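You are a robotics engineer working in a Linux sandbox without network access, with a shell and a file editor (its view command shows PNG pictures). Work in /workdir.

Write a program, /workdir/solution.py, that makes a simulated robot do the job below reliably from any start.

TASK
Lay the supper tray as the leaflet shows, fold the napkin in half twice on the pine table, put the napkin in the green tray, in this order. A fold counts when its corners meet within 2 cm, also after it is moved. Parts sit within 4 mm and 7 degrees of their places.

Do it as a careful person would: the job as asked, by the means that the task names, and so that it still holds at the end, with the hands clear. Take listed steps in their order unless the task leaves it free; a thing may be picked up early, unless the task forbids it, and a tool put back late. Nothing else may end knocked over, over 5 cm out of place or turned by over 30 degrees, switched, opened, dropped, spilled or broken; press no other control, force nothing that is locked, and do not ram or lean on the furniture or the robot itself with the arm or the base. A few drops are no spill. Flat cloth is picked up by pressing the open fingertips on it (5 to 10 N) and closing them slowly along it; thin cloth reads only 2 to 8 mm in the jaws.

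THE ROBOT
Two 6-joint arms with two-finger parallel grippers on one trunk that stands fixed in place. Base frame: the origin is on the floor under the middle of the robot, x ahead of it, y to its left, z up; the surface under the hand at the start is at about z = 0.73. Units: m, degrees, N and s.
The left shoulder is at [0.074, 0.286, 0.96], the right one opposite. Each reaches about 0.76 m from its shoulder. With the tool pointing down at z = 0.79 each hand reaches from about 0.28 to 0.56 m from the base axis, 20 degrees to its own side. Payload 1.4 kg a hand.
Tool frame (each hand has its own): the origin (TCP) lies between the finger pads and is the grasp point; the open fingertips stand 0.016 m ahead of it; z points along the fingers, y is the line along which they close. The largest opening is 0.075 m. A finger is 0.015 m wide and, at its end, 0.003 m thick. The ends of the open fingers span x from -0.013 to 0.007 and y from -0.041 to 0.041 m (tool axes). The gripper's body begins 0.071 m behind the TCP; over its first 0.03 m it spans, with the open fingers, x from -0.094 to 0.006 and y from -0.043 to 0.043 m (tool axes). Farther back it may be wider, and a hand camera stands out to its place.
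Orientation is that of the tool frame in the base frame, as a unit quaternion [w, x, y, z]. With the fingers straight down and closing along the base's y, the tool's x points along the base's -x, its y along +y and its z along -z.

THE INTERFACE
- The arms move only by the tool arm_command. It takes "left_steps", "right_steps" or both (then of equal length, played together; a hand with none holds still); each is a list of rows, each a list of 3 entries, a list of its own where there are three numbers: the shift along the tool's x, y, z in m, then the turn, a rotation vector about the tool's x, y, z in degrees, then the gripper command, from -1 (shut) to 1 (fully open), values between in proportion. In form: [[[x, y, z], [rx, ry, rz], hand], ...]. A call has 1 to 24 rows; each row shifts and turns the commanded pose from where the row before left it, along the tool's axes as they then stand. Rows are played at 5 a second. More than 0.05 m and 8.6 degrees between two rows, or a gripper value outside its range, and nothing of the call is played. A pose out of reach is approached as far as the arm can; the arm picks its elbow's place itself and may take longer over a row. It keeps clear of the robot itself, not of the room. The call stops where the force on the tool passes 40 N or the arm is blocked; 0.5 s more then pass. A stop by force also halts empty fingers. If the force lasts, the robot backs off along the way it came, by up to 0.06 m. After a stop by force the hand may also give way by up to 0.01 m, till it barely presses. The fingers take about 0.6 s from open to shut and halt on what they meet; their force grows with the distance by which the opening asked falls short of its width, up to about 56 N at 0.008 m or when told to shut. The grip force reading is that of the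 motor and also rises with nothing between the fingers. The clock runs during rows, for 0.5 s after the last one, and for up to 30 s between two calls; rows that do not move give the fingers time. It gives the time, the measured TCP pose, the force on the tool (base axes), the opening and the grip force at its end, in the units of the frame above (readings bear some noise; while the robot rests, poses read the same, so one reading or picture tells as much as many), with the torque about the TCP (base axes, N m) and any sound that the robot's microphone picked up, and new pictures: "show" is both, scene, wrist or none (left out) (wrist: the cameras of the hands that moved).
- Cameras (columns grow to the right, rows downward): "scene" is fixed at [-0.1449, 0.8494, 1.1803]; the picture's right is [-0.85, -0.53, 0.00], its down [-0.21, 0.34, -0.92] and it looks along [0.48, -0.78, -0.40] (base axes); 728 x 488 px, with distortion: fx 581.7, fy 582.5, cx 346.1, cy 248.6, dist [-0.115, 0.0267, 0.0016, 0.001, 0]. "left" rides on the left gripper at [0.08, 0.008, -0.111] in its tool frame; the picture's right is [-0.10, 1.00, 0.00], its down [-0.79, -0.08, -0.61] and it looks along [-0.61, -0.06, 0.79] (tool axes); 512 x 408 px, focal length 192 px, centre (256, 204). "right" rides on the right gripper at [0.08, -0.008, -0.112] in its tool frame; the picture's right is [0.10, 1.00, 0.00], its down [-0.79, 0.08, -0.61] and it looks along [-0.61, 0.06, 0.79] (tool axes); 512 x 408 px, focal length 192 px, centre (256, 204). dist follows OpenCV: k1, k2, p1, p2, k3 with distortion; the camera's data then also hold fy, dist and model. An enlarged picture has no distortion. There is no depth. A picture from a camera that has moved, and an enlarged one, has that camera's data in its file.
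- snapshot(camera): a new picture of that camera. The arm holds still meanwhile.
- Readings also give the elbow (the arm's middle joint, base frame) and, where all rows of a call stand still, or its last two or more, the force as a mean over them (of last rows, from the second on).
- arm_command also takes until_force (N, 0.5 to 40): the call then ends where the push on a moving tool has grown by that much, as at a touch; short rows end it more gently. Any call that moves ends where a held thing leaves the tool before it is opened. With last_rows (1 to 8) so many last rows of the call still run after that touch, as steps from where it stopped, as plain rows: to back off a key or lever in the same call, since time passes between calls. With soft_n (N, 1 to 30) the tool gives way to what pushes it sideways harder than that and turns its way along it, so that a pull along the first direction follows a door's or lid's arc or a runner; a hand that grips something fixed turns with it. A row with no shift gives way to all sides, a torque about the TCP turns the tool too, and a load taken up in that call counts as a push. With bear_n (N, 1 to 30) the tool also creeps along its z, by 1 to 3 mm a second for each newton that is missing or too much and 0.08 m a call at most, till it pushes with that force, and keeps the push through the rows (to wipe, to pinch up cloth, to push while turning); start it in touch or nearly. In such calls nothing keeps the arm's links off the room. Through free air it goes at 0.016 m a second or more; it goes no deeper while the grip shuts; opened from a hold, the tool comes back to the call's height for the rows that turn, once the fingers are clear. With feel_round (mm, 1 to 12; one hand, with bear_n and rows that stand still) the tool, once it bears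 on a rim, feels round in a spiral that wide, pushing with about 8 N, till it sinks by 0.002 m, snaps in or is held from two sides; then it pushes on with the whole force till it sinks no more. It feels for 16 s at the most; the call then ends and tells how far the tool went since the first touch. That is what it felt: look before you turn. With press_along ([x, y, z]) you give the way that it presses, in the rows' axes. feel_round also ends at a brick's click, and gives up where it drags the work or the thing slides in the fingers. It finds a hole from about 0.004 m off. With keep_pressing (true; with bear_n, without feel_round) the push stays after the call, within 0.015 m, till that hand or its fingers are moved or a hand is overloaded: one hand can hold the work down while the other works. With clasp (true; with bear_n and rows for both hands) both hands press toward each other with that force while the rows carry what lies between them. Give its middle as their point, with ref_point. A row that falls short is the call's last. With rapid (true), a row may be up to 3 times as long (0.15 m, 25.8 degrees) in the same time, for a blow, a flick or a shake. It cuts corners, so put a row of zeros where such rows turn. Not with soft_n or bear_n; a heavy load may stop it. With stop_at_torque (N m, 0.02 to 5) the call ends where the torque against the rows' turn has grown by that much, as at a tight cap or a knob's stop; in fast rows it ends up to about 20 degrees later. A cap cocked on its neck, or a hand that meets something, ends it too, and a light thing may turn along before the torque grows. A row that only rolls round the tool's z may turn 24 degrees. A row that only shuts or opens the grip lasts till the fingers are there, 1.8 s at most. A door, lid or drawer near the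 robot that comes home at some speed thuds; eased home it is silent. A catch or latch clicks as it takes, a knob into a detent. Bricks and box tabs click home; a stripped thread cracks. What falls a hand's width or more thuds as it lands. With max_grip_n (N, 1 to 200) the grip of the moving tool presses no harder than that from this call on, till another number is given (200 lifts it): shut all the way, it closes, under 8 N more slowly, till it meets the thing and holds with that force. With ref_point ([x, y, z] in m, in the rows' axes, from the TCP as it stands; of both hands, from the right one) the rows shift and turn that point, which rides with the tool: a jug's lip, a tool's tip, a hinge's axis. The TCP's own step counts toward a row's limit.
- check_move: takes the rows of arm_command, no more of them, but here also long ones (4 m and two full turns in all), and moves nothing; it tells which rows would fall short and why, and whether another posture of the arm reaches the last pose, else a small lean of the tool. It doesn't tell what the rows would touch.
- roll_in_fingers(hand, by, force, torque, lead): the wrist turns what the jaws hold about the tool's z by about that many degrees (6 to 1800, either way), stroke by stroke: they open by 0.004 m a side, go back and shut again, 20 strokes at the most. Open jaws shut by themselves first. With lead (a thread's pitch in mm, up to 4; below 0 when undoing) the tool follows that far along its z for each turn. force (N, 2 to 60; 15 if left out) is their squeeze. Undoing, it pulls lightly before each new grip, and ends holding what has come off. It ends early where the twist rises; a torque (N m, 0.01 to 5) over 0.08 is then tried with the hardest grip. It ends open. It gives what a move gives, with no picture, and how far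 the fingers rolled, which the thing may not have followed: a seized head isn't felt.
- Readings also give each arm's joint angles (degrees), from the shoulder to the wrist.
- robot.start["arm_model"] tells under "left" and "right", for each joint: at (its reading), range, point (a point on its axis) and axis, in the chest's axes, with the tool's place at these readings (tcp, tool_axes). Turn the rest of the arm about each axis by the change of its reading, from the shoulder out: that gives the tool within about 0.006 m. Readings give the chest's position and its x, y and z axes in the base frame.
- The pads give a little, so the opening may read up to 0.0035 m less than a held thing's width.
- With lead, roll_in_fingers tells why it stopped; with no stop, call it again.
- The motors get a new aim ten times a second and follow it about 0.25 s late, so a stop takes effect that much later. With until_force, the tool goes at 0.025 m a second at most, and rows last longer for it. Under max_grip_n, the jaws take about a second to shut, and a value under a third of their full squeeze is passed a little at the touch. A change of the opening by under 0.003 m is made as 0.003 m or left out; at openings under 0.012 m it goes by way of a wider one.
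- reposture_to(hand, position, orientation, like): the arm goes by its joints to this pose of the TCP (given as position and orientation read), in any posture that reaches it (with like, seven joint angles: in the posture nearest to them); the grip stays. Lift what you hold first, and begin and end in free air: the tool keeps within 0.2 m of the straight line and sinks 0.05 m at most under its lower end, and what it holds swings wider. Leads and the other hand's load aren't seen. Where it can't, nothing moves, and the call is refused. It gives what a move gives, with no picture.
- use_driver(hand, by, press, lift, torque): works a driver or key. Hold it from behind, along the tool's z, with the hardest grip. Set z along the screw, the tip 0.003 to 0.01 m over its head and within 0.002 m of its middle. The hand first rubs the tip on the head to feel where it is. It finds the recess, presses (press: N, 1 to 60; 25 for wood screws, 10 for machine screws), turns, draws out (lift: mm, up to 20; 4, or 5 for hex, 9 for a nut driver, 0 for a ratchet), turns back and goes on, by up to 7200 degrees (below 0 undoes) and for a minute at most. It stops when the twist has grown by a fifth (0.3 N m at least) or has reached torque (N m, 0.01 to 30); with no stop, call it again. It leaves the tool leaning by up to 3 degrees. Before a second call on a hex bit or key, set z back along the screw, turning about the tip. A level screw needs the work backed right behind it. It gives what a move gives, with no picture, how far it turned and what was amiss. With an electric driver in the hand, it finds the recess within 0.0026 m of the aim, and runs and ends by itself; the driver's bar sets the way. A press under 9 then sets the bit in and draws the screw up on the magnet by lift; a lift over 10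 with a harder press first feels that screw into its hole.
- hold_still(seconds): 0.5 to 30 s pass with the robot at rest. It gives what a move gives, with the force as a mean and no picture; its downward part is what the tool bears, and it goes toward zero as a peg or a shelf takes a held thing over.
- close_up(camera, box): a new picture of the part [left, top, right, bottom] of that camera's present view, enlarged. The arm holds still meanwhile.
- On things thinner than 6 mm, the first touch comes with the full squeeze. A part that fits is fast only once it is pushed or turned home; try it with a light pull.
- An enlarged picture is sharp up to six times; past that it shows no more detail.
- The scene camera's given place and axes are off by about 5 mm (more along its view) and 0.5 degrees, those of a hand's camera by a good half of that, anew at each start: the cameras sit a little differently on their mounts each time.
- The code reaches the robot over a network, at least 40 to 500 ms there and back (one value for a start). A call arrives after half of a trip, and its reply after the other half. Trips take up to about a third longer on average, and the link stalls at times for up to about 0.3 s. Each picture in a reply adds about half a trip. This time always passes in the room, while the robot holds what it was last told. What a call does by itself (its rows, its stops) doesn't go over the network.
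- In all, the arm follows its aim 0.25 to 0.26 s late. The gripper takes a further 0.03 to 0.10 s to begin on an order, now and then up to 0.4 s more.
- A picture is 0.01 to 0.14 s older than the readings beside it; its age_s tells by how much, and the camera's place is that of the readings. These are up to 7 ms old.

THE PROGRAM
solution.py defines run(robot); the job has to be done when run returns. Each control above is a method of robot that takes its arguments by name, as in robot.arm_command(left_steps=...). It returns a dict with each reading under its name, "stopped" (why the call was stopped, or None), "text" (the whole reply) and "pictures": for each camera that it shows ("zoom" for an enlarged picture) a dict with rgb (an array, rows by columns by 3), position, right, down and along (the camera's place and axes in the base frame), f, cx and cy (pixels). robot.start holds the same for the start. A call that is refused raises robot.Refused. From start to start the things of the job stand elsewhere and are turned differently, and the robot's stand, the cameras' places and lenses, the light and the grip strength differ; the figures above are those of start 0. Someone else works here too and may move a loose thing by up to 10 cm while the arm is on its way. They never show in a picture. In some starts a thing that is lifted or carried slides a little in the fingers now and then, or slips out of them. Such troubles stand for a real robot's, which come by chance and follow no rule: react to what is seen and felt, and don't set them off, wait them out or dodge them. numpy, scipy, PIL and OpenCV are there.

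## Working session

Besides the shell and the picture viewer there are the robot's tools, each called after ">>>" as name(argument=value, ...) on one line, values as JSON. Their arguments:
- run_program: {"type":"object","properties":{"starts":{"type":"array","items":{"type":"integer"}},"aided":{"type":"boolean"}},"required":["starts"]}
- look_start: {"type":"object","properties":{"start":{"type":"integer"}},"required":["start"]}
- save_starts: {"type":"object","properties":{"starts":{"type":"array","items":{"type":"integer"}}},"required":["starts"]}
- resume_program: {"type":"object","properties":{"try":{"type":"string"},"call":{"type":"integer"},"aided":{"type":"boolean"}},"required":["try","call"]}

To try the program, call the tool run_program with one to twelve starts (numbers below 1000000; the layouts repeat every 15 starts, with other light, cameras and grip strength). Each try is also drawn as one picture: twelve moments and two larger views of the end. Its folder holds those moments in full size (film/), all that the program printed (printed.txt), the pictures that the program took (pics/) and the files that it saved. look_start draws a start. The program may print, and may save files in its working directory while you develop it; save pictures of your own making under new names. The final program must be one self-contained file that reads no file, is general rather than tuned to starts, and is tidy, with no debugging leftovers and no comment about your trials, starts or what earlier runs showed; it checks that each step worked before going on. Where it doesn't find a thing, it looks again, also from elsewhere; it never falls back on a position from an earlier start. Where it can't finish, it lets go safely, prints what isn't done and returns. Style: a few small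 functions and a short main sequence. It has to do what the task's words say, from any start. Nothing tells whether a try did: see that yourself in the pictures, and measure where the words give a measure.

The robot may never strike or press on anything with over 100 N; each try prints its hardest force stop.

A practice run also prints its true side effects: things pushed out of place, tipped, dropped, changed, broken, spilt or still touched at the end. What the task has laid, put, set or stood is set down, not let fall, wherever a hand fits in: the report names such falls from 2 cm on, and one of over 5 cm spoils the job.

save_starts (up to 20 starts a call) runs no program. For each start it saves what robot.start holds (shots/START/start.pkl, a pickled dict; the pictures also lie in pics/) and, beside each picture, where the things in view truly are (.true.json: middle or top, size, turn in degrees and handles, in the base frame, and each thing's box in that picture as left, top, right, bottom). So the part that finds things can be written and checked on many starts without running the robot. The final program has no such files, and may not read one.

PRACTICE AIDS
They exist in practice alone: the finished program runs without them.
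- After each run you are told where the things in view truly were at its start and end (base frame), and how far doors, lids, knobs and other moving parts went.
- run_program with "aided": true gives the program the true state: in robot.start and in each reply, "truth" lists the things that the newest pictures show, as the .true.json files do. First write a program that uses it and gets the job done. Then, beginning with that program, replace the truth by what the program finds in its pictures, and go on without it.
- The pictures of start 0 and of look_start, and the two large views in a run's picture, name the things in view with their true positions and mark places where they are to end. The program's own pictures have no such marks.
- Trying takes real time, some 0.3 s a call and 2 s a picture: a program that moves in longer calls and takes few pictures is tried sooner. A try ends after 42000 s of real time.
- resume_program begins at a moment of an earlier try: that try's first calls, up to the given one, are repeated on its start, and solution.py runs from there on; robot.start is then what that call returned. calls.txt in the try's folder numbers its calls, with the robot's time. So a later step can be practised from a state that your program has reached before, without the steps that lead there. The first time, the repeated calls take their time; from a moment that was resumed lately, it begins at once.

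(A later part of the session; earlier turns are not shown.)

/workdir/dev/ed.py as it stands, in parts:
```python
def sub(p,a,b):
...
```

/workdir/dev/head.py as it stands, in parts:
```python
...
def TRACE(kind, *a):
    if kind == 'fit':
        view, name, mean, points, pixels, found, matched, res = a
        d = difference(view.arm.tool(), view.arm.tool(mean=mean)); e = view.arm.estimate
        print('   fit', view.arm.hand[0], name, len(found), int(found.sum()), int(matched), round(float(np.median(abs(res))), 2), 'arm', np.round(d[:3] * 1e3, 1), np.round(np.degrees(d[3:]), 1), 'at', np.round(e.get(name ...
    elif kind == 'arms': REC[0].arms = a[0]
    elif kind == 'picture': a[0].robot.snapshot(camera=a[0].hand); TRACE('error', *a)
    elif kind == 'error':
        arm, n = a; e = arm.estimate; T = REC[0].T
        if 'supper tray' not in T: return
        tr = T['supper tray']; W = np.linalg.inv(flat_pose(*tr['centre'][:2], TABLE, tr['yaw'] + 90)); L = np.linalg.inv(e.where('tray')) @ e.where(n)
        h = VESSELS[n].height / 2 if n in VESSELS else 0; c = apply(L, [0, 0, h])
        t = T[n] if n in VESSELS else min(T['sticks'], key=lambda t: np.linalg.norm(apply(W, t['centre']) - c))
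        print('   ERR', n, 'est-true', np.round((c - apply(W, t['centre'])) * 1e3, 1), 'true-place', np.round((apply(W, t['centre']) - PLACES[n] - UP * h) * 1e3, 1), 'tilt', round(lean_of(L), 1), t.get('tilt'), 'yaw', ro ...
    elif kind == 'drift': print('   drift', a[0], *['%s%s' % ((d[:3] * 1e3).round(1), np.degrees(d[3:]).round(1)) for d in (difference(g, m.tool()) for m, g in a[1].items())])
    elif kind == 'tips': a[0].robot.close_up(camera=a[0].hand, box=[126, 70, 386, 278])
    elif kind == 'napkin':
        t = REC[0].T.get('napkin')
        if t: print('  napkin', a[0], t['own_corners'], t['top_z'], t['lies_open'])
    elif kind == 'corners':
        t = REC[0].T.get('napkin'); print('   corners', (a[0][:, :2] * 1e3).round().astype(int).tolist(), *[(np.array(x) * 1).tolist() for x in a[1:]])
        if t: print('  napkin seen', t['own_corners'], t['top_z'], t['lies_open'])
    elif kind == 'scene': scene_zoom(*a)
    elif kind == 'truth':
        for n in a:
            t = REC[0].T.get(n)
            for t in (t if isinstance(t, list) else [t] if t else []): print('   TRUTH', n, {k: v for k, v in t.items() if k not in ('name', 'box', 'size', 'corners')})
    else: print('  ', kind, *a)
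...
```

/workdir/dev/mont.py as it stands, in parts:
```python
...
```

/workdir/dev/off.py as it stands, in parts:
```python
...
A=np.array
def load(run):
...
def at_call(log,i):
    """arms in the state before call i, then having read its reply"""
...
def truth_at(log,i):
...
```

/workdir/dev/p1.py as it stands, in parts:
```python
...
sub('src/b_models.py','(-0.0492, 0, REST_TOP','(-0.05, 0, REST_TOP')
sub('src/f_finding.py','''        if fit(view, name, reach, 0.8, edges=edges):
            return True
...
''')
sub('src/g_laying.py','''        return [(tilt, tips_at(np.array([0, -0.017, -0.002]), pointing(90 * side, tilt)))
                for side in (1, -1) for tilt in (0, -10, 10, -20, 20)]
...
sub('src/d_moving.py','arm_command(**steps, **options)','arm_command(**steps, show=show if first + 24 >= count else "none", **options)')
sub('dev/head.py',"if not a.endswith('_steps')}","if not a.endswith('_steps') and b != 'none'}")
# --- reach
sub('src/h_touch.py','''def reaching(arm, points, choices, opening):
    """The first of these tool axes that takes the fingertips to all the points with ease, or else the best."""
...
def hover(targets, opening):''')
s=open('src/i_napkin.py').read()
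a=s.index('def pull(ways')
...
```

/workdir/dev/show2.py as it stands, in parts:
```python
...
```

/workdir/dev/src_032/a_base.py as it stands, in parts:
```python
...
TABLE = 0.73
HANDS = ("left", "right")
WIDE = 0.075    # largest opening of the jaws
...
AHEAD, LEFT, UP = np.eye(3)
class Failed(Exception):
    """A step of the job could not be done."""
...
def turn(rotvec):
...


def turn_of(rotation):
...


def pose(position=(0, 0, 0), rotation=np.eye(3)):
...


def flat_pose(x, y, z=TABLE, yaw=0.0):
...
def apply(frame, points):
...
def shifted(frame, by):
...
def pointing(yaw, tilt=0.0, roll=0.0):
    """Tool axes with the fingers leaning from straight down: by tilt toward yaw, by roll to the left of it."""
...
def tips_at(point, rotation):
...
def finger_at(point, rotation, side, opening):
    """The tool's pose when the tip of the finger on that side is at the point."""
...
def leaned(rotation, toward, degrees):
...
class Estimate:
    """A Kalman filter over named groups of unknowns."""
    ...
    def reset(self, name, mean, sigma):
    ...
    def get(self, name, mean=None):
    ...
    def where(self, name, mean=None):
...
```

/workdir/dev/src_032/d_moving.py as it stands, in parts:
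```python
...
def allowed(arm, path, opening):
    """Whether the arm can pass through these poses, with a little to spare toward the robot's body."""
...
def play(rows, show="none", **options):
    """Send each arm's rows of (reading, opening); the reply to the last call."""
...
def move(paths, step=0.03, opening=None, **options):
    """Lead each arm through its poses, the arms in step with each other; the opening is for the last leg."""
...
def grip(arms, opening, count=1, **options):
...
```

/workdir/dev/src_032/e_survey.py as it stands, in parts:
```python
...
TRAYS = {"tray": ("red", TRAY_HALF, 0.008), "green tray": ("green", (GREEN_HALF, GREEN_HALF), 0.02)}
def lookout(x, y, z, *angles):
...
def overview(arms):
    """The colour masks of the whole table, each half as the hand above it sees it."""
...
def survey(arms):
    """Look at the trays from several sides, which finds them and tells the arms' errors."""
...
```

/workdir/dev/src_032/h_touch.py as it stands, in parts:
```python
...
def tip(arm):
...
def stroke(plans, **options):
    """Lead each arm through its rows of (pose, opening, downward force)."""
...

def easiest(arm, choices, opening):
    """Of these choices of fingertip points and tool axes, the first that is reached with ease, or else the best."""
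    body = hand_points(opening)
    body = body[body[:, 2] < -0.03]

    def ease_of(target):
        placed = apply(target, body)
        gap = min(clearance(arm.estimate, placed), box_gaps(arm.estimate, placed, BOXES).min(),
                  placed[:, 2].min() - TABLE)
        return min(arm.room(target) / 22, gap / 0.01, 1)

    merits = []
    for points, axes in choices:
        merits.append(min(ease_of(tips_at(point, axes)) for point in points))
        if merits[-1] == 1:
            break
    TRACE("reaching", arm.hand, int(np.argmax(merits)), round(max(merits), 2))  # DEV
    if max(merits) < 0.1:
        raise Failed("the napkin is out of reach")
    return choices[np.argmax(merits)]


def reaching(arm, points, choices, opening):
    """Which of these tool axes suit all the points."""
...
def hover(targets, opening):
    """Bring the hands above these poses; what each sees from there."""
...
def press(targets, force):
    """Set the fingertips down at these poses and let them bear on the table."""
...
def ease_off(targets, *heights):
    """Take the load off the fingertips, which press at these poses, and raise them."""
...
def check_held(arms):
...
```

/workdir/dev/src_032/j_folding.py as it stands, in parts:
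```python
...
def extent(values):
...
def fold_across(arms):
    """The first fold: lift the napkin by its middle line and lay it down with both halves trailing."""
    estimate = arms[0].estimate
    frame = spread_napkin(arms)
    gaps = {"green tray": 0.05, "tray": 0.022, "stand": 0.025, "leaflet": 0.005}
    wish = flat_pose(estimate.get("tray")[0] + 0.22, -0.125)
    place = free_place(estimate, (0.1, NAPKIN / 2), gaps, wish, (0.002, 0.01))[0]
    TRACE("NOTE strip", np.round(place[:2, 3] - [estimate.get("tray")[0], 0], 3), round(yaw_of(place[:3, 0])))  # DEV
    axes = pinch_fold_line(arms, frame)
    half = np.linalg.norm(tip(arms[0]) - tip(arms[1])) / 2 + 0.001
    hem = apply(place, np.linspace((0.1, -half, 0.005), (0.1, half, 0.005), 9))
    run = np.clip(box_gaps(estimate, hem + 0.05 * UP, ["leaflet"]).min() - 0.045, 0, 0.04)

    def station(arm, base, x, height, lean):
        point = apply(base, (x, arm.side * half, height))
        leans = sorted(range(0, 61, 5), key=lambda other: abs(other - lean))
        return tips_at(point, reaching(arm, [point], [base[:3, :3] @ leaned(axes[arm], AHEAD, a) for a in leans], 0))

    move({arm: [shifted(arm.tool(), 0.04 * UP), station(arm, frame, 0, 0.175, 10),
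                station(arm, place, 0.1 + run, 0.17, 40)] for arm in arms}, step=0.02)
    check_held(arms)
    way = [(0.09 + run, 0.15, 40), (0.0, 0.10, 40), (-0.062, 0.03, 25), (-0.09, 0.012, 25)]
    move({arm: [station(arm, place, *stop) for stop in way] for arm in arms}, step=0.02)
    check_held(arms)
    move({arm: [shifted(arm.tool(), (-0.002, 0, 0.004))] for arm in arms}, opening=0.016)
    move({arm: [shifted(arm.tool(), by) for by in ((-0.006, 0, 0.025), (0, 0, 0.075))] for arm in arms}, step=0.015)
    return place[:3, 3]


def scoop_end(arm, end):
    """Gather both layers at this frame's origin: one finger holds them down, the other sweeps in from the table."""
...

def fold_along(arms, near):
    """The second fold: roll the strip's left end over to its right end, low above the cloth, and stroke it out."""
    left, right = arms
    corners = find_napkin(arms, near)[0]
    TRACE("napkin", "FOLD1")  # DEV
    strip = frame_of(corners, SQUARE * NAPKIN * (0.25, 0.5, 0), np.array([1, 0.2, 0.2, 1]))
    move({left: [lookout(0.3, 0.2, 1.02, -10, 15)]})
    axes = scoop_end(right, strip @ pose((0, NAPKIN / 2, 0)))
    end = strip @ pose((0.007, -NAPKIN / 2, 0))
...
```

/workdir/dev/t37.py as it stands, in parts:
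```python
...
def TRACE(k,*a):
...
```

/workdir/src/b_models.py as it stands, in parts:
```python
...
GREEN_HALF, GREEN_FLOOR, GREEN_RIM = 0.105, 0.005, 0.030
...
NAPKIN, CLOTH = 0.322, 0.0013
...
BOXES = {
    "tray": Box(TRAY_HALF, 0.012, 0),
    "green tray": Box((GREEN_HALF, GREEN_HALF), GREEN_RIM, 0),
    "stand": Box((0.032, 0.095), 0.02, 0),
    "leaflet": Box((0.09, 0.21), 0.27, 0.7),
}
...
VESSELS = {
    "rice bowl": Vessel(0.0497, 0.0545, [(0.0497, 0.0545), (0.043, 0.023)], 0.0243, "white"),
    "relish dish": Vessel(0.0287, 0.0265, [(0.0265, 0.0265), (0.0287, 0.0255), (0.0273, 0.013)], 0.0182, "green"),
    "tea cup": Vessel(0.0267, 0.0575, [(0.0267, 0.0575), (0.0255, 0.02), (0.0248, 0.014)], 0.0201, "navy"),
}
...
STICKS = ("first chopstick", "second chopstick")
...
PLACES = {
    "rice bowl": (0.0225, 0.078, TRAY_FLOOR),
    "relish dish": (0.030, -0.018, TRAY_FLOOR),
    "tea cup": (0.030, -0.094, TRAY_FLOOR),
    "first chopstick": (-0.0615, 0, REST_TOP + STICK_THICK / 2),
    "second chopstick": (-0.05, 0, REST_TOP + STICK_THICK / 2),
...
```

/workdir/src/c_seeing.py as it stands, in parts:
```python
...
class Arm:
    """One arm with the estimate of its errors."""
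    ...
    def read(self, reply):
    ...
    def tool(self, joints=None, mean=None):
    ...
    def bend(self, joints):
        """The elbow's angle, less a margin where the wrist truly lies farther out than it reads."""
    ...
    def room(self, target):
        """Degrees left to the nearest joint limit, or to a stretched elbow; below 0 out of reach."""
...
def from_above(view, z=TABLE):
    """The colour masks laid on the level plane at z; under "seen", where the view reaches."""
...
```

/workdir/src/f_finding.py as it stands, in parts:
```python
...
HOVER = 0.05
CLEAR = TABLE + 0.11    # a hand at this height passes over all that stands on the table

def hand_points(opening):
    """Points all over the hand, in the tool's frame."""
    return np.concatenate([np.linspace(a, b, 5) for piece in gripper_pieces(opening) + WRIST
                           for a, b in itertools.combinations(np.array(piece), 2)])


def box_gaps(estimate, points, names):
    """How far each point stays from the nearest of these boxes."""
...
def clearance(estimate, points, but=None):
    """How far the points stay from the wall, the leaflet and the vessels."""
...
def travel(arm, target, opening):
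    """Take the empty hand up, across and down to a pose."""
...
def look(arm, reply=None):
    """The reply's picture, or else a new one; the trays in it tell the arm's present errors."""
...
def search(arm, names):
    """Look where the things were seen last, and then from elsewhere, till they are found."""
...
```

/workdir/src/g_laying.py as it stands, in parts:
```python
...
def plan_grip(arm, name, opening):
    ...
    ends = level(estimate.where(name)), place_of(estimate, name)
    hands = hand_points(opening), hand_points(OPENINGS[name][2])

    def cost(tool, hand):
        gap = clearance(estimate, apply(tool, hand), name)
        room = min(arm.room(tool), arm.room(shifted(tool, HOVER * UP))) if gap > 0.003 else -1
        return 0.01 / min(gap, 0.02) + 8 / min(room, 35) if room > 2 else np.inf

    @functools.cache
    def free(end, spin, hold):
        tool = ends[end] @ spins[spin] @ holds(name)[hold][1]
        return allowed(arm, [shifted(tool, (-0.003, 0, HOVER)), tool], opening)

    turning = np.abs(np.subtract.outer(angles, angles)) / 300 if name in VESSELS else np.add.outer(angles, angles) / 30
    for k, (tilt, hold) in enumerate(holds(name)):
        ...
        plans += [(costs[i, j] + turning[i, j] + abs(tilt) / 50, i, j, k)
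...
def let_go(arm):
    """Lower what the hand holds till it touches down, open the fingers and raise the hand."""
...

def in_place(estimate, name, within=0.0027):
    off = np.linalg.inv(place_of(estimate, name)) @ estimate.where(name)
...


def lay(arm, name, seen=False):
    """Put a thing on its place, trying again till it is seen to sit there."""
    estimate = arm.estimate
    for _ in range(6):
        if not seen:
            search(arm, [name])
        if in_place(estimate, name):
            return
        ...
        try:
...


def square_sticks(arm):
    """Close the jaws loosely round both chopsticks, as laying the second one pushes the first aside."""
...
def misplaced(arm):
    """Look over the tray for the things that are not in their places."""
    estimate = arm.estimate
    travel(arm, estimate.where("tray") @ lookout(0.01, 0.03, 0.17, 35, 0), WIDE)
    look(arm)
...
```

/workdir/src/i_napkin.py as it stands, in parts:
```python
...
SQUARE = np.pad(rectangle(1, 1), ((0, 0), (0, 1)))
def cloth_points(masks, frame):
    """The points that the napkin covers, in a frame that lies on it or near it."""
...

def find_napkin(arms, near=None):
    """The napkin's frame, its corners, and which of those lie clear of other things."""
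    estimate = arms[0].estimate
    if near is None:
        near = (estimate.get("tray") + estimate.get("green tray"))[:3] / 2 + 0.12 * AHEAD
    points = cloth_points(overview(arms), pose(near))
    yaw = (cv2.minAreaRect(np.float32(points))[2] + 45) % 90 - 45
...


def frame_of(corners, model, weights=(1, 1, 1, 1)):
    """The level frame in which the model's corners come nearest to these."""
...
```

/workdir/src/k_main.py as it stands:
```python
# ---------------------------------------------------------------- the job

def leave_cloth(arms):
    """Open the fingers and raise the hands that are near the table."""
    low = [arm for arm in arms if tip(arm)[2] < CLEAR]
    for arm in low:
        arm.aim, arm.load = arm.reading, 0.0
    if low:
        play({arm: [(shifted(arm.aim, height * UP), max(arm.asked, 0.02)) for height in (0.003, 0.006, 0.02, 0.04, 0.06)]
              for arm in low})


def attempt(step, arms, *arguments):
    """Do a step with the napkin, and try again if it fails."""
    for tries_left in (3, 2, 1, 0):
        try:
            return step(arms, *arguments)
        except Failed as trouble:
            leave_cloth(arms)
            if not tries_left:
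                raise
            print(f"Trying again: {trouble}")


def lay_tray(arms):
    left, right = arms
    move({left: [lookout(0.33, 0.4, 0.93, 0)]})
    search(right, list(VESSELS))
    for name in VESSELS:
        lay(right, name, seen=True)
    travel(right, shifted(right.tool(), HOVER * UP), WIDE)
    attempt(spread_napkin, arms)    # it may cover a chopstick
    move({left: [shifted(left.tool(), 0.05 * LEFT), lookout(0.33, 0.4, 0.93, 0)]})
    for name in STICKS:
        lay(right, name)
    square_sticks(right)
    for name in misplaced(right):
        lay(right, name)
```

```bash
cd /workdir/dev; cat > t49.py <<'E'
exec(open("off.py").read())
for run,n,p in (('032_start147',264,(.48,-.135)),('032_start137',271,(.52,-.14)),('032_start140',236,(.575,-.09)),('032_start139',460,(.6,-.14))):
    log=pickle.load(open('/workdir/runs/'+run+'/log.pkl','rb')); a=at_call(log,n)['left']; body=hand_points(.04); body=body[body[:,2]<-.03]
    for lean in (56,62,68):
        s=[]
        for tilt in (-5,0,5,10,15,20,25):
            T=finger_at(A([*p,TABLE+.002]),leaned(pointing(0,tilt),-LEFT,lean),LEFT,.04); P=apply(T,body)
            s.append((round(min(a.room(shifted(T,(0,-.03,0))),a.room(shifted(T,(0,0,.05))))),round((P[:,2].min()-TABLE)*1e3),round(box_gaps(a.estimate,P,BOXES).min()*1e3)))
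        print(run,lean,s)
E
python3 t49.py
```

```text
032_start147 56 [(-90, 13, 71), (24, 17, 72), (42, 17, 70), (46, 16, 66), (49, 15, 64), (51, 14, 63), (52, 12, 61)]
032_start147 62 [(-2, 6, 54), (37, 9, 51), (42, 9, 51), (45, 8, 50), (47, 7, 48), (49, 6, 45), (51, 5, 42)]
032_start147 68 [(22, -2, 47), (37, 1, 40), (40, 1, 34), (43, 0, 30), (45, 0, 28), (47, -1, 27), (42, -2, 26)]
032_start137 56 [(-90, 13, 56), (-90, 17, 63), (-90, 17, 71), (17, 16, 71), (39, 15, 61), (42, 14, 49), (45, 12, 40)]
032_start137 62 [(-90, 6, 51), (-90, 9, 57), (-30, 9, 64), (34, 8, 70), (39, 7, 62), (42, 6, 50), (44, 5, 40)]
032_start137 68 [(-90, -2, 38), (-90, 1, 51), (12, 1, 58), (33, 0, 63), (37, 0, 58), (40, -1, 51), (42, -2, 40)]
032_start140 56 [(-90, 13, 101), (-90, 17, 96), (-90, 17, 86), (-90, 16, 77), (-90, 15, 69), (19, 14, 62), (37, 12, 57)]
032_start140 62 [(-90, 6, 101), (-90, 9, 94), (-90, 9, 84), (-90, 8, 75), (-9, 7, 68), (33, 6, 61), (37, 5, 56)]
032_start140 68 [(-90, -2, 101), (-90, 1, 93), (-90, 1, 83), (-90, 0, 74), (12, 0, 66), (32, -1, 60), (35, -2, 55)]
032_start139 56 [(-90, 13, 103), (-90, 17, 113), (-90, 17, 110), (-90, 16, 98), (-90, 15, 88), (-90, 14, 77), (-90, 12, 67)]
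032_start139 62 [(-90, 6, 98), (-90, 9, 107), (-90, 9, 113), (-90, 8, 102), (-90, 7, 91), (-90, 6, 80), (-90, 5, 67)]
032_start139 68 [(-90, -2, 92), (-90, 1, 102), (-90, 1, 111), (-90, 0, 105), (-90, 0, 94), (-90, -1, 83), (-15, -2, 70)]
```

```bash
cd /workdir/dev
cat > t50.py <<'E'
exec(open("off.py").read())
import re
VERB[0]=False
for d in sorted(glob.glob('/workdir/runs/'+sys.argv[1])):
    out=open(d+'/out.txt').read().split('\n'); s=d[-3:]; done=set()
    for l in out:
        m=re.match(r'\s+corners (\[\[.*?\]\])',l)
        if m: c=np.pad(A(eval(m[1]))/1e3,((0,0),(0,1)))
        m=re.match(r'\s+napkin (FOLD1|FOLD2|TRAY) (\[\[.*?\]\])',l)
        if m and m[1] not in done:
            done.add(m[1]); t=A(eval(m[2])); model=SQUARE*NAPKIN*((.25,.5,0) if m[1]=='FOLD1' else .25); f=frame_of(c,model); own=apply(np.linalg.inv(f),c)
            err=max(np.linalg.norm(t[0]-t[3]),np.linalg.norm(t[1]-t[2])) if m[1]=='FOLD1' else np.linalg.norm(t[:,None]-t,axis=2).max()
            s+='  | %s true %3d size %s res %2d'%(m[1],err*1e3,((own*SQUARE).mean(0)[:2]*2e3).round(),np.linalg.norm(own-model,axis=1).max()*1e3)
    print(s)
E
python3 t50.py '03[02]_*'
```

```text
106  | FOLD1 true   8 size [152. 325.] res  6  | FOLD2 true  17 size [156. 159.] res  7  | TRAY true  29 size [141. 179.] res 17
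107
108  | FOLD1 true  11 size [149. 328.] res  9  | FOLD2 true  21 size [148. 169.] res 12  | TRAY true  33 size [168. 180.] res 21
110
111
112  | FOLD1 true  12 size [155. 326.] res  6  | FOLD2 true  21 size [159. 158.] res  9  | TRAY true  30 size [168. 168.] res 14
114  | FOLD1 true   9 size [158. 325.] res  4  | FOLD2 true  19 size [160. 157.] res 11  | TRAY true  30 size [160. 173.] res 18
115
118  | FOLD1 true  10 size [148. 329.] res  8  | FOLD2 true  16 size [158. 162.] res  7  | TRAY true  35 size [166. 173.] res 14
119  | FOLD1 true   9 size [155. 327.] res  8
124
132  | FOLD1 true   9 size [150. 327.] res  9  | FOLD2 true  23 size [152. 165.] res 12  | TRAY true  29 size [162. 171.] res 12
136  | FOLD1 true   9 size [150. 326.] res  8  | FOLD2 true  15 size [151. 171.] res 16
137  | FOLD1 true   5 size [152. 325.] res  6  | FOLD2 true  10 size [157. 167.] res 13  | TRAY true  26 size [155. 187.] res 16
138  | FOLD1 true  11 size [152. 325.] res  6  | FOLD2 true  15 size [158. 166.] res 10
139
140  | FOLD1 true   7 size [151. 328.] res  8  | FOLD2 true  10 size [159. 170.] res 11  | TRAY true   9 size [138. 182.] res 27
141  | FOLD1 true  10 size [149. 326.] res  9  | FOLD2 true 224 size [135. 185.] res 33
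142  | FOLD1 true   9 size [152. 327.] res  7  | FOLD2 true  17 size [156. 173.] res 15  | TRAY true  10 size [166. 172.] res 13
144  | FOLD1 true  11 size [147. 329.] res  9  | FOLD2 true  15 size [150. 171.] res 20  | TRAY true  11 size [162. 172.] res  7
145
147  | FOLD1 true   9 size [150. 324.] res  9  | FOLD2 true  11 size [155. 166.] res 12  | TRAY true  35 size [162. 170.] res 13
148  | FOLD1 true  10 size [150. 327.] res  7  | FOLD2 true  15 size [152. 169.] res 14  | TRAY true  10 size [161. 172.] res  7
149  | FOLD1 true   7 size [152. 331.] res 11  | FOLD2 true  10 size [157. 167.] res  7  | TRAY true  30 size [151. 191.] res 18
```

```bash
cd /workdir/dev; python3 - <<'E'
from ed import sub
import re
p='/workdir/src/j_folding.py'; s=open(p).read()
s=s[:s.index('def fold_along(')]+'''def find_folded(arms, shares, within):
    """The frame of the napkin, which should be folded to these shares of its depth and width."""
    corners, model = find_napkin(arms)[0], SQUARE * (*shares, 0) * NAPKIN / 2
    frame = frame_of(corners, model)
    if np.linalg.norm(corners - apply(frame, model), axis=1).max() > within:
        raise Failed("the napkin's corners do not meet")
    return frame


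def fold_along(arms):
    """The second fold: roll the strip's left end over to its right end, low above the cloth, and stroke it out."""
    left, right = arms
    strip = find_folded(arms, (0.48, 1), 0.02)
    TRACE("napkin", "FOLD1")  # DEV
    move({left: [lookout(0.3, 0.2, 1.02, -10, 15)]})
    axes = scoop_end(right, strip @ pose((0, NAPKIN / 2, 0)))
    end = strip @ pose((0.007, -NAPKIN / 2, 0))
    last = reaching(right, [apply(end, (0, y, 0.01)) for y in (-0.01, 0.04)],
                    [end[:3, :3] @ pointing(0, tilt) for tilt in (20, 25, 30, 15)], 0.016)

    def station(y, height):
        share = np.interp(y, (0.12, 0.25), (1, 0))
        return tips_at(apply(end, (0, y, height)), turn(share * turn_of(last @ axes.T)) @ axes)

    way = [(0.277, 0.032), (0.242, 0.045), (0.12, 0.045), (0.08, 0.045)]
    reply = move({right: [station(*stop) for stop in way]}, step=0.012, show="wrist")
    check_held([right])
    x, y = cloth_points(from_above(look(right, reply)), end).T
    TRACE("NOTE right end", np.round(extent(y[np.abs(x) < 0.03]) * 1e3))  # DEV
    end = end @ pose((0, np.clip(extent(y[np.abs(x) < 0.03])[0], -0.03, 0.03) - 0.0105, 0))
    move({right: [station(0.056, 0.045), station(0.044, 0.018)]}, step=0.012)
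    TRACE("napkin", "down")  # DEV
    move({right: [station(0.042, 0.013)]}, step=0.006, opening=0.016)
    move({right: [station(-0.012, 0.011), station(-0.012, 0.05), station(0.03, 0.10)]}, step=0.012)
    TRACE("scene", apply(end, (0, 0.08, 0)), 0.14)  # DEV
    expect_napkin(arms, apply(end, (0, NAPKIN / 4, 0)))


def hold_down(arm, point):
    """Press the fingertips on the folded napkin, so that its layers can't shift; the pose they press at."""
    choices = [leaned(pointing(0, tilt), LEFT, lean) for lean in (25, 15) for tilt in (15, 5, 25, 35)]
    target = {arm: tips_at(point, reaching(arm, [point, point + HOVER * UP], choices, 0.014))}
    hover(target, 0.014)
    press(target, 6)
    return target


def take_by_fold(arm, edge):
    """Slide one finger under the fold at this frame's origin and shut the other on it; the hand's tilt."""
    wide, depth, outward = 0.04, 0.019, edge[:3, 1]
    axes = reaching(arm, [apply(edge, (0, y, z)) for y, z in ((-0.03, 0.02), (0, 0.02), (0, 0.02 + HOVER))],
                    [edge[:3, :3] @ leaned(pointing(0, tilt), -LEFT, lean)
                     for lean in (58, 52, 45) for tilt in range(5, 41, 5)], wide)

    def below(y, opening=wide):
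        return finger_at(apply(edge, (0, y, 0.002)), axes, outward, opening)

    view = hover({arm: below(0.012)}, wide)[arm]
    x, y = cloth_points(from_above(view, TABLE + 0.008), edge).T
    fold = extent(y[np.abs(x) < 0.012])[1]
    TRACE("NOTE edge", round(fold * 1e3))  # DEV
    if abs(fold) > 0.025:
        raise Failed("the fold is not where it was seen")
    press({arm: below(fold + 0.01)}, 2.5)
    edge = shifted(edge, (arm.tool() - below(0))[2, 3] * UP)
    stroke({arm: [(below(fold + y), wide, 0.3) for y in np.linspace(0.01, -depth - 0.003, 6)]})
    TRACE("drift", "under", {arm: below(fold - depth)})  # DEV
    TRACE("tips", arm)  # DEV
    stroke({arm: [(shifted(below(fold - depth, opening), 0.35 * (wide - opening) * UP), opening, 0)
                  for opening in np.linspace(wide, 0, 7)[1:]]})
    TRACE("drift", "shut", {arm: below(fold - depth, 0)})  # DEV
    TRACE("tips", arm)  # DEV
    TRACE("HELD", round(arm.opening * 1e3, 1))  # DEV
    TRACE("napkin", "held")  # DEV
    check_held([arm])
    return np.degrees(np.arcsin(edge[:3, 0] @ axes[:, 2]))


def draw_into_tray(arm, tilt):
    """Draw the napkin over the green tray's rim, its open end trailing, and lay it down inside."""
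    green = arm.estimate.where("green tray")

    def station(y, height, lean):
        for ahead, back, raised in itertools.product((0, 0.01, 0.025), range(0, 41, 8), (0, 12, 24)):
            axes = green[:3, :3] @ leaned(pointing(0, tilt - back), -LEFT, lean - raised)
            target = tips_at(apply(green, (ahead, y, height)), axes)
            if ease_of(arm, target, 0.016) > 0.6 and allowed(arm, [shifted(target, -0.005 * AHEAD)], arm.asked):
                TRACE("station", ahead, back, raised)  # DEV
                return target
        raise Failed("the green tray is out of reach")

    move({arm: [shifted(arm.tool(), (0, 0.02, 0.03))]}, step=0.012)
    for stop in [(-0.17, 0.075, 42), (-0.07, 0.065, 42), (0, 0.055, 42), (0.066, 0.04, 30), (0.07, 0.025, 25)]:
        move({arm: [station(*stop)]}, step=0.016)
        check_held([arm])
    TRACE("scene", tip(arm) - (0, 0.06, 0.02), 0.17)  # DEV
    TRACE("napkin", "carried")  # DEV
    grip([arm], 0.016, 2)
    for stop in [(0.1, 0.07, 25), (0.08, 0.13, 12)]:
        move({arm: [station(*stop)]}, step=0.02)


def put_away(arms):
    """Take the folded napkin by its last fold while the other hand holds it down, and put it in the green tray."""
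    left, right = arms
    frame = find_folded(arms, (0.48, 0.51), 0.027)
    TRACE("napkin", "FOLD2")  # DEV
    pressing = hold_down(right, apply(frame, (0, -0.05, 4 * CLOTH)))
    TRACE("napkin", "pinned")  # DEV
    tilt = take_by_fold(left, frame @ pose((0, NAPKIN / 4, 0)))
    ease_off(pressing, 0.01, 0.03, HOVER)
    move({right: [shifted(right.tool(), 0.08 * UP), lookout(0.33, -0.33, 0.95, 20, 5)]})
    draw_into_tray(left, tilt)
    inside = np.abs(cloth_points(overview(arms), left.estimate.where("green tray"))).max(axis=1) < GREEN_HALF + 0.01
    TRACE("NOTE inside", round(inside.mean(), 3), len(inside))  # DEV
    TRACE("scene", left.estimate.get("green tray")[:3], 0.14)  # DEV
    TRACE("napkin", "TRAY")  # DEV
    if inside.mean() < 0.95:
        raise Failed("the napkin is not inside the green tray")


'''
s=s.replace("    return place[:3, 3]\n","    expect_napkin(arms, place[:3, 3])\n")
open(p,'w').write(s)
sub('src/i_napkin.py','''def find_napkin(arms, near=None):
    """The napkin's frame, its corners, and which of those lie clear of other things."""
    estimate = arms[0].estimate
    if near is None:
        near = (estimate.get("tray") + estimate.get("green tray"))[:3] / 2 + 0.12 * AHEAD
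''','''def expect_napkin(arms, near):
    arms[0].estimate.reset("napkin", near, [0.1] * 3)


def find_napkin(arms):
    """The napkin's corners, and which of them lie clear of other things."""
    estimate = arms[0].estimate
    near = estimate.get("napkin")
''')
sub('src/h_touch.py','''def easiest(arm, choices, opening):
    """Of these choices of fingertip points and tool axes, the first that is reached with ease, or else the best."""
    body = hand_points(opening)
    body = body[body[:, 2] < -0.03]

    def ease_of(target):
        placed = apply(target, body)
        gap = min(clearance(arm.estimate, placed), box_gaps(arm.estimate, placed, BOXES).min(),
                  placed[:, 2].min() - TABLE)
        return min(arm.room(target) / 22, gap / 0.01, 1)

    merits = []
    for points, axes in choices:
        merits.append(min(ease_of(tips_at(point, axes)) for point in points))
''','''def ease_of(arm, target, opening):
    """1 where the joints and the hand's body have room to spare at this pose, 0 or less where they have none."""
    hand = hand_points(opening)
    body = apply(target, hand[hand[:, 2] < -0.03])
    gap = min(clearance(arm.estimate, body), box_gaps(arm.estimate, body, BOXES).min(), body[:, 2].min() - TABLE)
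    return min(arm.room(target) / 22, gap / 0.01, 1)


def easiest(arm, choices, opening):
    """Of these choices of fingertip points and tool axes, the first that is reached with ease, or else the best."""
    merits = []
    for points, axes in choices:
        merits.append(min(ease_of(arm, tips_at(point, axes), opening) for point in points))
''')
sub('src/f_finding.py','def hand_points(opening):','@functools.cache\ndef hand_points(opening):')
sub('src/g_laying.py','lookout(0.01, 0.03, 0.17, 35, 0)','lookout(0.012, -0.007, 0.18, 25, 0)')
sub('src/g_laying.py','''    for _ in range(6):
        if not seen:
            search(arm, [name])
        if in_place(estimate, name):''','''    for tries in range(7):
        if not seen:
            search(arm, [name])
        if in_place(estimate, name, min(0.003 + 0.0003 * tries, 0.004)):''')
sub('src/g_laying.py','def in_place(estimate, name, within=0.0027):','def in_place(estimate, name, within):')
open('/workdir/src/k_main.py','w').write('''# ---------------------------------------------------------------- the job

def leave_cloth(arms):
    """Open the fingers and raise the hands that are near the table."""
    low = [arm for arm in arms if tip(arm)[2] < CLEAR]
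    for arm in low:
        arm.aim, arm.load = arm.reading, 0.0
    if low:
        play({arm: [(shifted(arm.aim, height * UP), max(arm.asked, 0.02)) for height in (0.003, 0.006, 0.02, 0.04, 0.06)]
              for arm in low})


def attempt(step, arms):
    """Do a step with the napkin, and try again if it fails."""
    for tries_left in (3, 2, 1, 0):
        try:
            return step(arms)
        except Failed as trouble:
            leave_cloth(arms)
            if not tries_left:
                raise
            print(f"Trying again: {trouble}")


def lay_tray(arms):
    left, right = arms
    move({left: [lookout(0.33, 0.4, 0.93, 0)]})
    search(right, list(VESSELS))
    for name in VESSELS:
        lay(right, name, seen=True)
    travel(right, shifted(right.tool(), HOVER * UP), WIDE)
    expect_napkin(arms, sum(left.estimate.get(name)[:3] for name in TRAYS) / 2 + 0.12 * AHEAD)
    attempt(spread_napkin, arms)    # it may cover a chopstick
    move({left: [shifted(left.tool(), 0.05 * LEFT), lookout(0.33, 0.4, 0.93, 0)]})
    for name in STICKS:
        lay(right, name)
    square_sticks(right)
    for name in misplaced(right):
        lay(right, name)
    TRACE("final", right)  # DEV


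def run(robot):
    estimate = Estimate()
    arms = [Arm(robot, hand, estimate) for hand in HANDS]
    TRACE("arms", arms)  # DEV
    undone = ["laying the tray", "the first fold", "the second fold", "putting the napkin in the green tray"]
    try:
        survey(arms)
        lay_tray(arms)
        for step in (fold_across, fold_along, put_away):
            undone.pop(0)
            attempt(step, arms)
    except (Failed, robot.Refused) as trouble:
        print(f"Not done: {', '.join(undone)} ({trouble})")
        for arm in arms:
            let_go(arm)
''')
sub('dev/head.py',"    elif kind == 'arms':","    elif kind == 'final':\n        for n in PLACES: print('FINAL', end=''); TRACE('error', a[0], n)\n        print()\n    elif kind == 'arms':")
E
cat nap.py; cat t37.py; grep -n -E "NOTE spread|close_up.*126|corners" ../runs/032_start139/out.txt | cut -c1-150 | head -40
```

```text
import sys,re,glob,ast,numpy as np
run=sys.argv[1]; only=sys.argv[2:]
for d in sorted(glob.glob(f'/workdir/runs/{run}_start*'),key=lambda s:int(s.split('start')[-1])):
    s=d.split('start')[-1]
    if only and s not in only: continue
    print('==',s,'layout',int(s)%15); call=0
    for l in open(d+'/out.txt'):
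        m=re.match(r'#(\d+)',l)
        if m: call=int(m[1])
        m=re.match(r'  napkin (\w+) (\[\[.*\]\]) (\S+) (\S+)',l)
        if m and m[1]!='seen':
            c=np.array(ast.literal_eval(m[2]))*1e3
            if m[1] in('gathered','pinched'): print('  #%d %-8s sides'%(call,m[1]),np.linalg.norm(c[1]-c[2]).round(),np.linalg.norm(c[0]-c[3]).round(),'top',m[3])
            elif m[1] in('FOLD1','scooped'): print('  #%d %-8s'%(call,m[1]),'c2-c1',(c[2]-c[1]).round().astype(int),'c3-c0',(c[3]-c[0]).round().astype(int),'top',m[3])
            else: print('  #%d %-8s'%(call,m[1]),'c0',c[0].round().astype(int),*['c%d%s'%(i,(c[i]-c[0]).round().astype(int)) for i in(1,2,3)],'max',int(max(np.linalg.norm(a-b) for a in c for b in c)),'top',m[3])
        elif re.search(r'HELD|Trying|Failed:|NOTE (end|edge|right|variant)',l): print('     ',l.strip()[:120])
# dry run of the cloth planning from logged states
exec(open("off.py").read())
VERB[0]=False
class Stop(Exception): pass
def hover(t,o):
    for a,P in t.items(): print('  hover',a.hand,apply(P,(0,0,TIP)),Rotation.from_matrix(P[:3,:3]).as_euler('ZXY',degrees=True).round())
    raise Stop
def TRACE(k,*a):
    if k.startswith(('NOTE','reach')): print('  ',k,*a)
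for run,c in (('111',107),('115',105),('107',208),('124',117)):
    log=load('030_start'+run); arms=list(at_call(log,c+1).values())
    T=A(truth_at(log,c)['napkin']['own_corners'])[[1,2,3,0]]; T[:,2]=TABLE
    find_napkin=lambda arms,near=None:(T,box_gaps(arms[0].estimate,T+.01*UP,['green tray','stand'])>.003)
    t=time.time()
    try: free_corner(arms[0],T[1]) if run=='124' else spread_napkin(arms)
    except Stop: print(run,time.time()-t)
334:   corners [[741, 149], [423, 169], [405, -155], [717, -177]] [1, 0, 1, 1]
336:   NOTE spread [-7. -6.  6.] gain 16 slack 2 [0, 2] 
353:   corners [[721, 155], [425, 171], [405, -153], [721, -167]] [1, 0, 1, 1]
355:   NOTE spread [  1. -10.   3.] gain 16 slack 14 [0, 2] caught
361:#187 close_up {'camera': 'left', 'box': [126, 70, 386, 278]}
363:#189 close_up {'camera': 'left', 'box': [126, 70, 386, 278]}
372:   corners [[723, 157], [419, 179], [399, -143], [713, -167]] [1, 0, 1, 1]
374:   NOTE spread [ 3. -5.  5.] gain 19 slack 14 [0, 2] 
389:   corners [[723, 159], [419, 179], [409, -143], [715, -161]] [1, 0, 1, 1]
391:   NOTE spread [ 0. -7.  4.] gain 15 slack 20 [0, 2] caught
397:#202 close_up {'camera': 'left', 'box': [126, 70, 386, 278]}
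399:#204 close_up {'camera': 'left', 'box': [126, 70, 386, 278]}
409:   corners [[731, 163], [421, 187], [409, -137], [721, -157]] [1, 0, 1, 1]
411:   NOTE spread [-5. -0.  4.] gain 10 slack 15 [0, 2] 
621:#321 close_up {'camera': 'right', 'box': [126, 70, 386, 278]}
661:   corners [[727, 167], [419, 187], [405, -139], [713, -163]] [1, 0, 1, 1]
663:   NOTE spread [ 0. -1.  5.] gain 14 slack 11 [0, 2] 
678:   corners [[723, 167], [421, 187], [407, -135], [719, -155]] [1, 0, 1, 1]
680:   NOTE spread [-1. -4.  4.] gain 14 slack 18 [0, 2] caught
686:#342 close_up {'camera': 'left', 'box': [126, 70, 386, 278]}
688:#344 close_up {'camera': 'left', 'box': [126, 70, 386, 278]}
697:   corners [[731, 169], [415, 197], [399, -125], [709, -155]] [1, 0, 1, 1]
699:   NOTE spread [1. 2. 6.] gain 17 slack 12 [0, 2] 
714:   corners [[717, 183], [415, 197], [375, -137], [661, -155]] [1, 0, 0, 1]
716:   NOTE spread [ 33. -14.  10.] gain 59 slack 0 [1, 3] caught
722:#357 close_up {'camera': 'left', 'box': [126, 70, 386, 278]}
724:#359 close_up {'camera': 'left', 'box': [126, 70, 386, 278]}
733:   corners [[719, 183], [411, 203], [397, -115], [707, -139]] [1, 0, 1, 1]
735:   NOTE spread [ 7. -5.  5.] gain 20 slack 17 [0, 2] 
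749:   corners [[721, 185], [413, 205], [369, -137], [637, -155]] [1, 0, 0, 1]
751:   NOTE spread [ 41. -19.  14.] gain 74 slack 0 [1, 3] caught
757:#372 close_up {'camera': 'left', 'box': [126, 70, 386, 278]}
759:#374 close_up {'camera': 'left', 'box': [126, 70, 386, 278]}
768:   corners [[717, 195], [409, 215], [393, -99], [703, -131]] [1, 0, 1, 1]
770:   NOTE spread [ 8. -7.  5.] gain 23 slack 18 [0, 2] 
784:   corners [[719, 191], [409, 217], [335, -139], [587, -161]] [1, 0, 0, 1]
786:   NOTE spread [ 61. -24.  20.] gain 99 slack 0 [1, 3] caught
792:#387 close_up {'camera': 'left', 'box': [126, 70, 386, 278]}
794:#389 close_up {'camera': 'left', 'box': [126, 70, 386, 278]}
803:   corners [[713, 199], [403, 225], [391, -99], [697, -125]] [1, 0, 1, 1]
```

```bash
cd /workdir/dev
sed -i "s/HELD|Trying|Failed:|NOTE (end|edge|right|variant)/HELD|Trying|Failed:|Not done|Error|NOTE (end|edge|right|inside)/" nap.py
python3 show2.py 3 1 032_139:185l,187,189,202,204,387; python3 - <<'E'
exec(open("off.py").read())
log=pickle.load(open('/workdir/runs/032_start139/log.pkl','rb'))
for n in (0,176,184,187,189,191,202,204,206):
    T=truth_at(log,n); g=T['green tray']; W=np.linalg.inv(flat_pose(*g['centre'][:2],TABLE,g['yaw']+90)); print(n,g['centre'],g['yaw'],(apply(W,T['napkin']['own_corners'])*1e3).round()[[1,2]].tolist())
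E
```

```text
0 [0.424, 0.273, 0.745] -80.0 [[296.0, -185.0, 1.0], [-16.0, -103.0, 5.0]]
176 [0.424, 0.273, 0.745] -80.0 [[296.0, -185.0, 1.0], [-16.0, -103.0, 5.0]]
184 [0.424, 0.273, 0.745] -80.0 [[275.0, -173.0, 1.0], [-16.0, -103.0, 5.0]]
187 [0.424, 0.273, 0.745] -80.0 [[275.0, -173.0, 1.0], [-16.0, -103.0, 5.0]]
189 [0.424, 0.28, 0.745] -80.0 [[275.0, -179.0, 1.0], [-16.0, -103.0, 5.0]]
191 [0.422, 0.283, 0.745] -81.0 [[284.0, -179.0, 1.0], [-15.0, -103.0, 5.0]]
202 [0.422, 0.283, 0.745] -81.0 [[282.0, -175.0, 1.0], [-15.0, -103.0, 5.0]]
204 [0.421, 0.287, 0.745] -80.0 [[280.0, -184.0, 1.0], [-16.0, -103.0, 5.0]]
206 [0.42, 0.289, 0.745] -81.0 [[285.0, -178.0, 1.0], [-16.0, -103.0, 5.0]]
```

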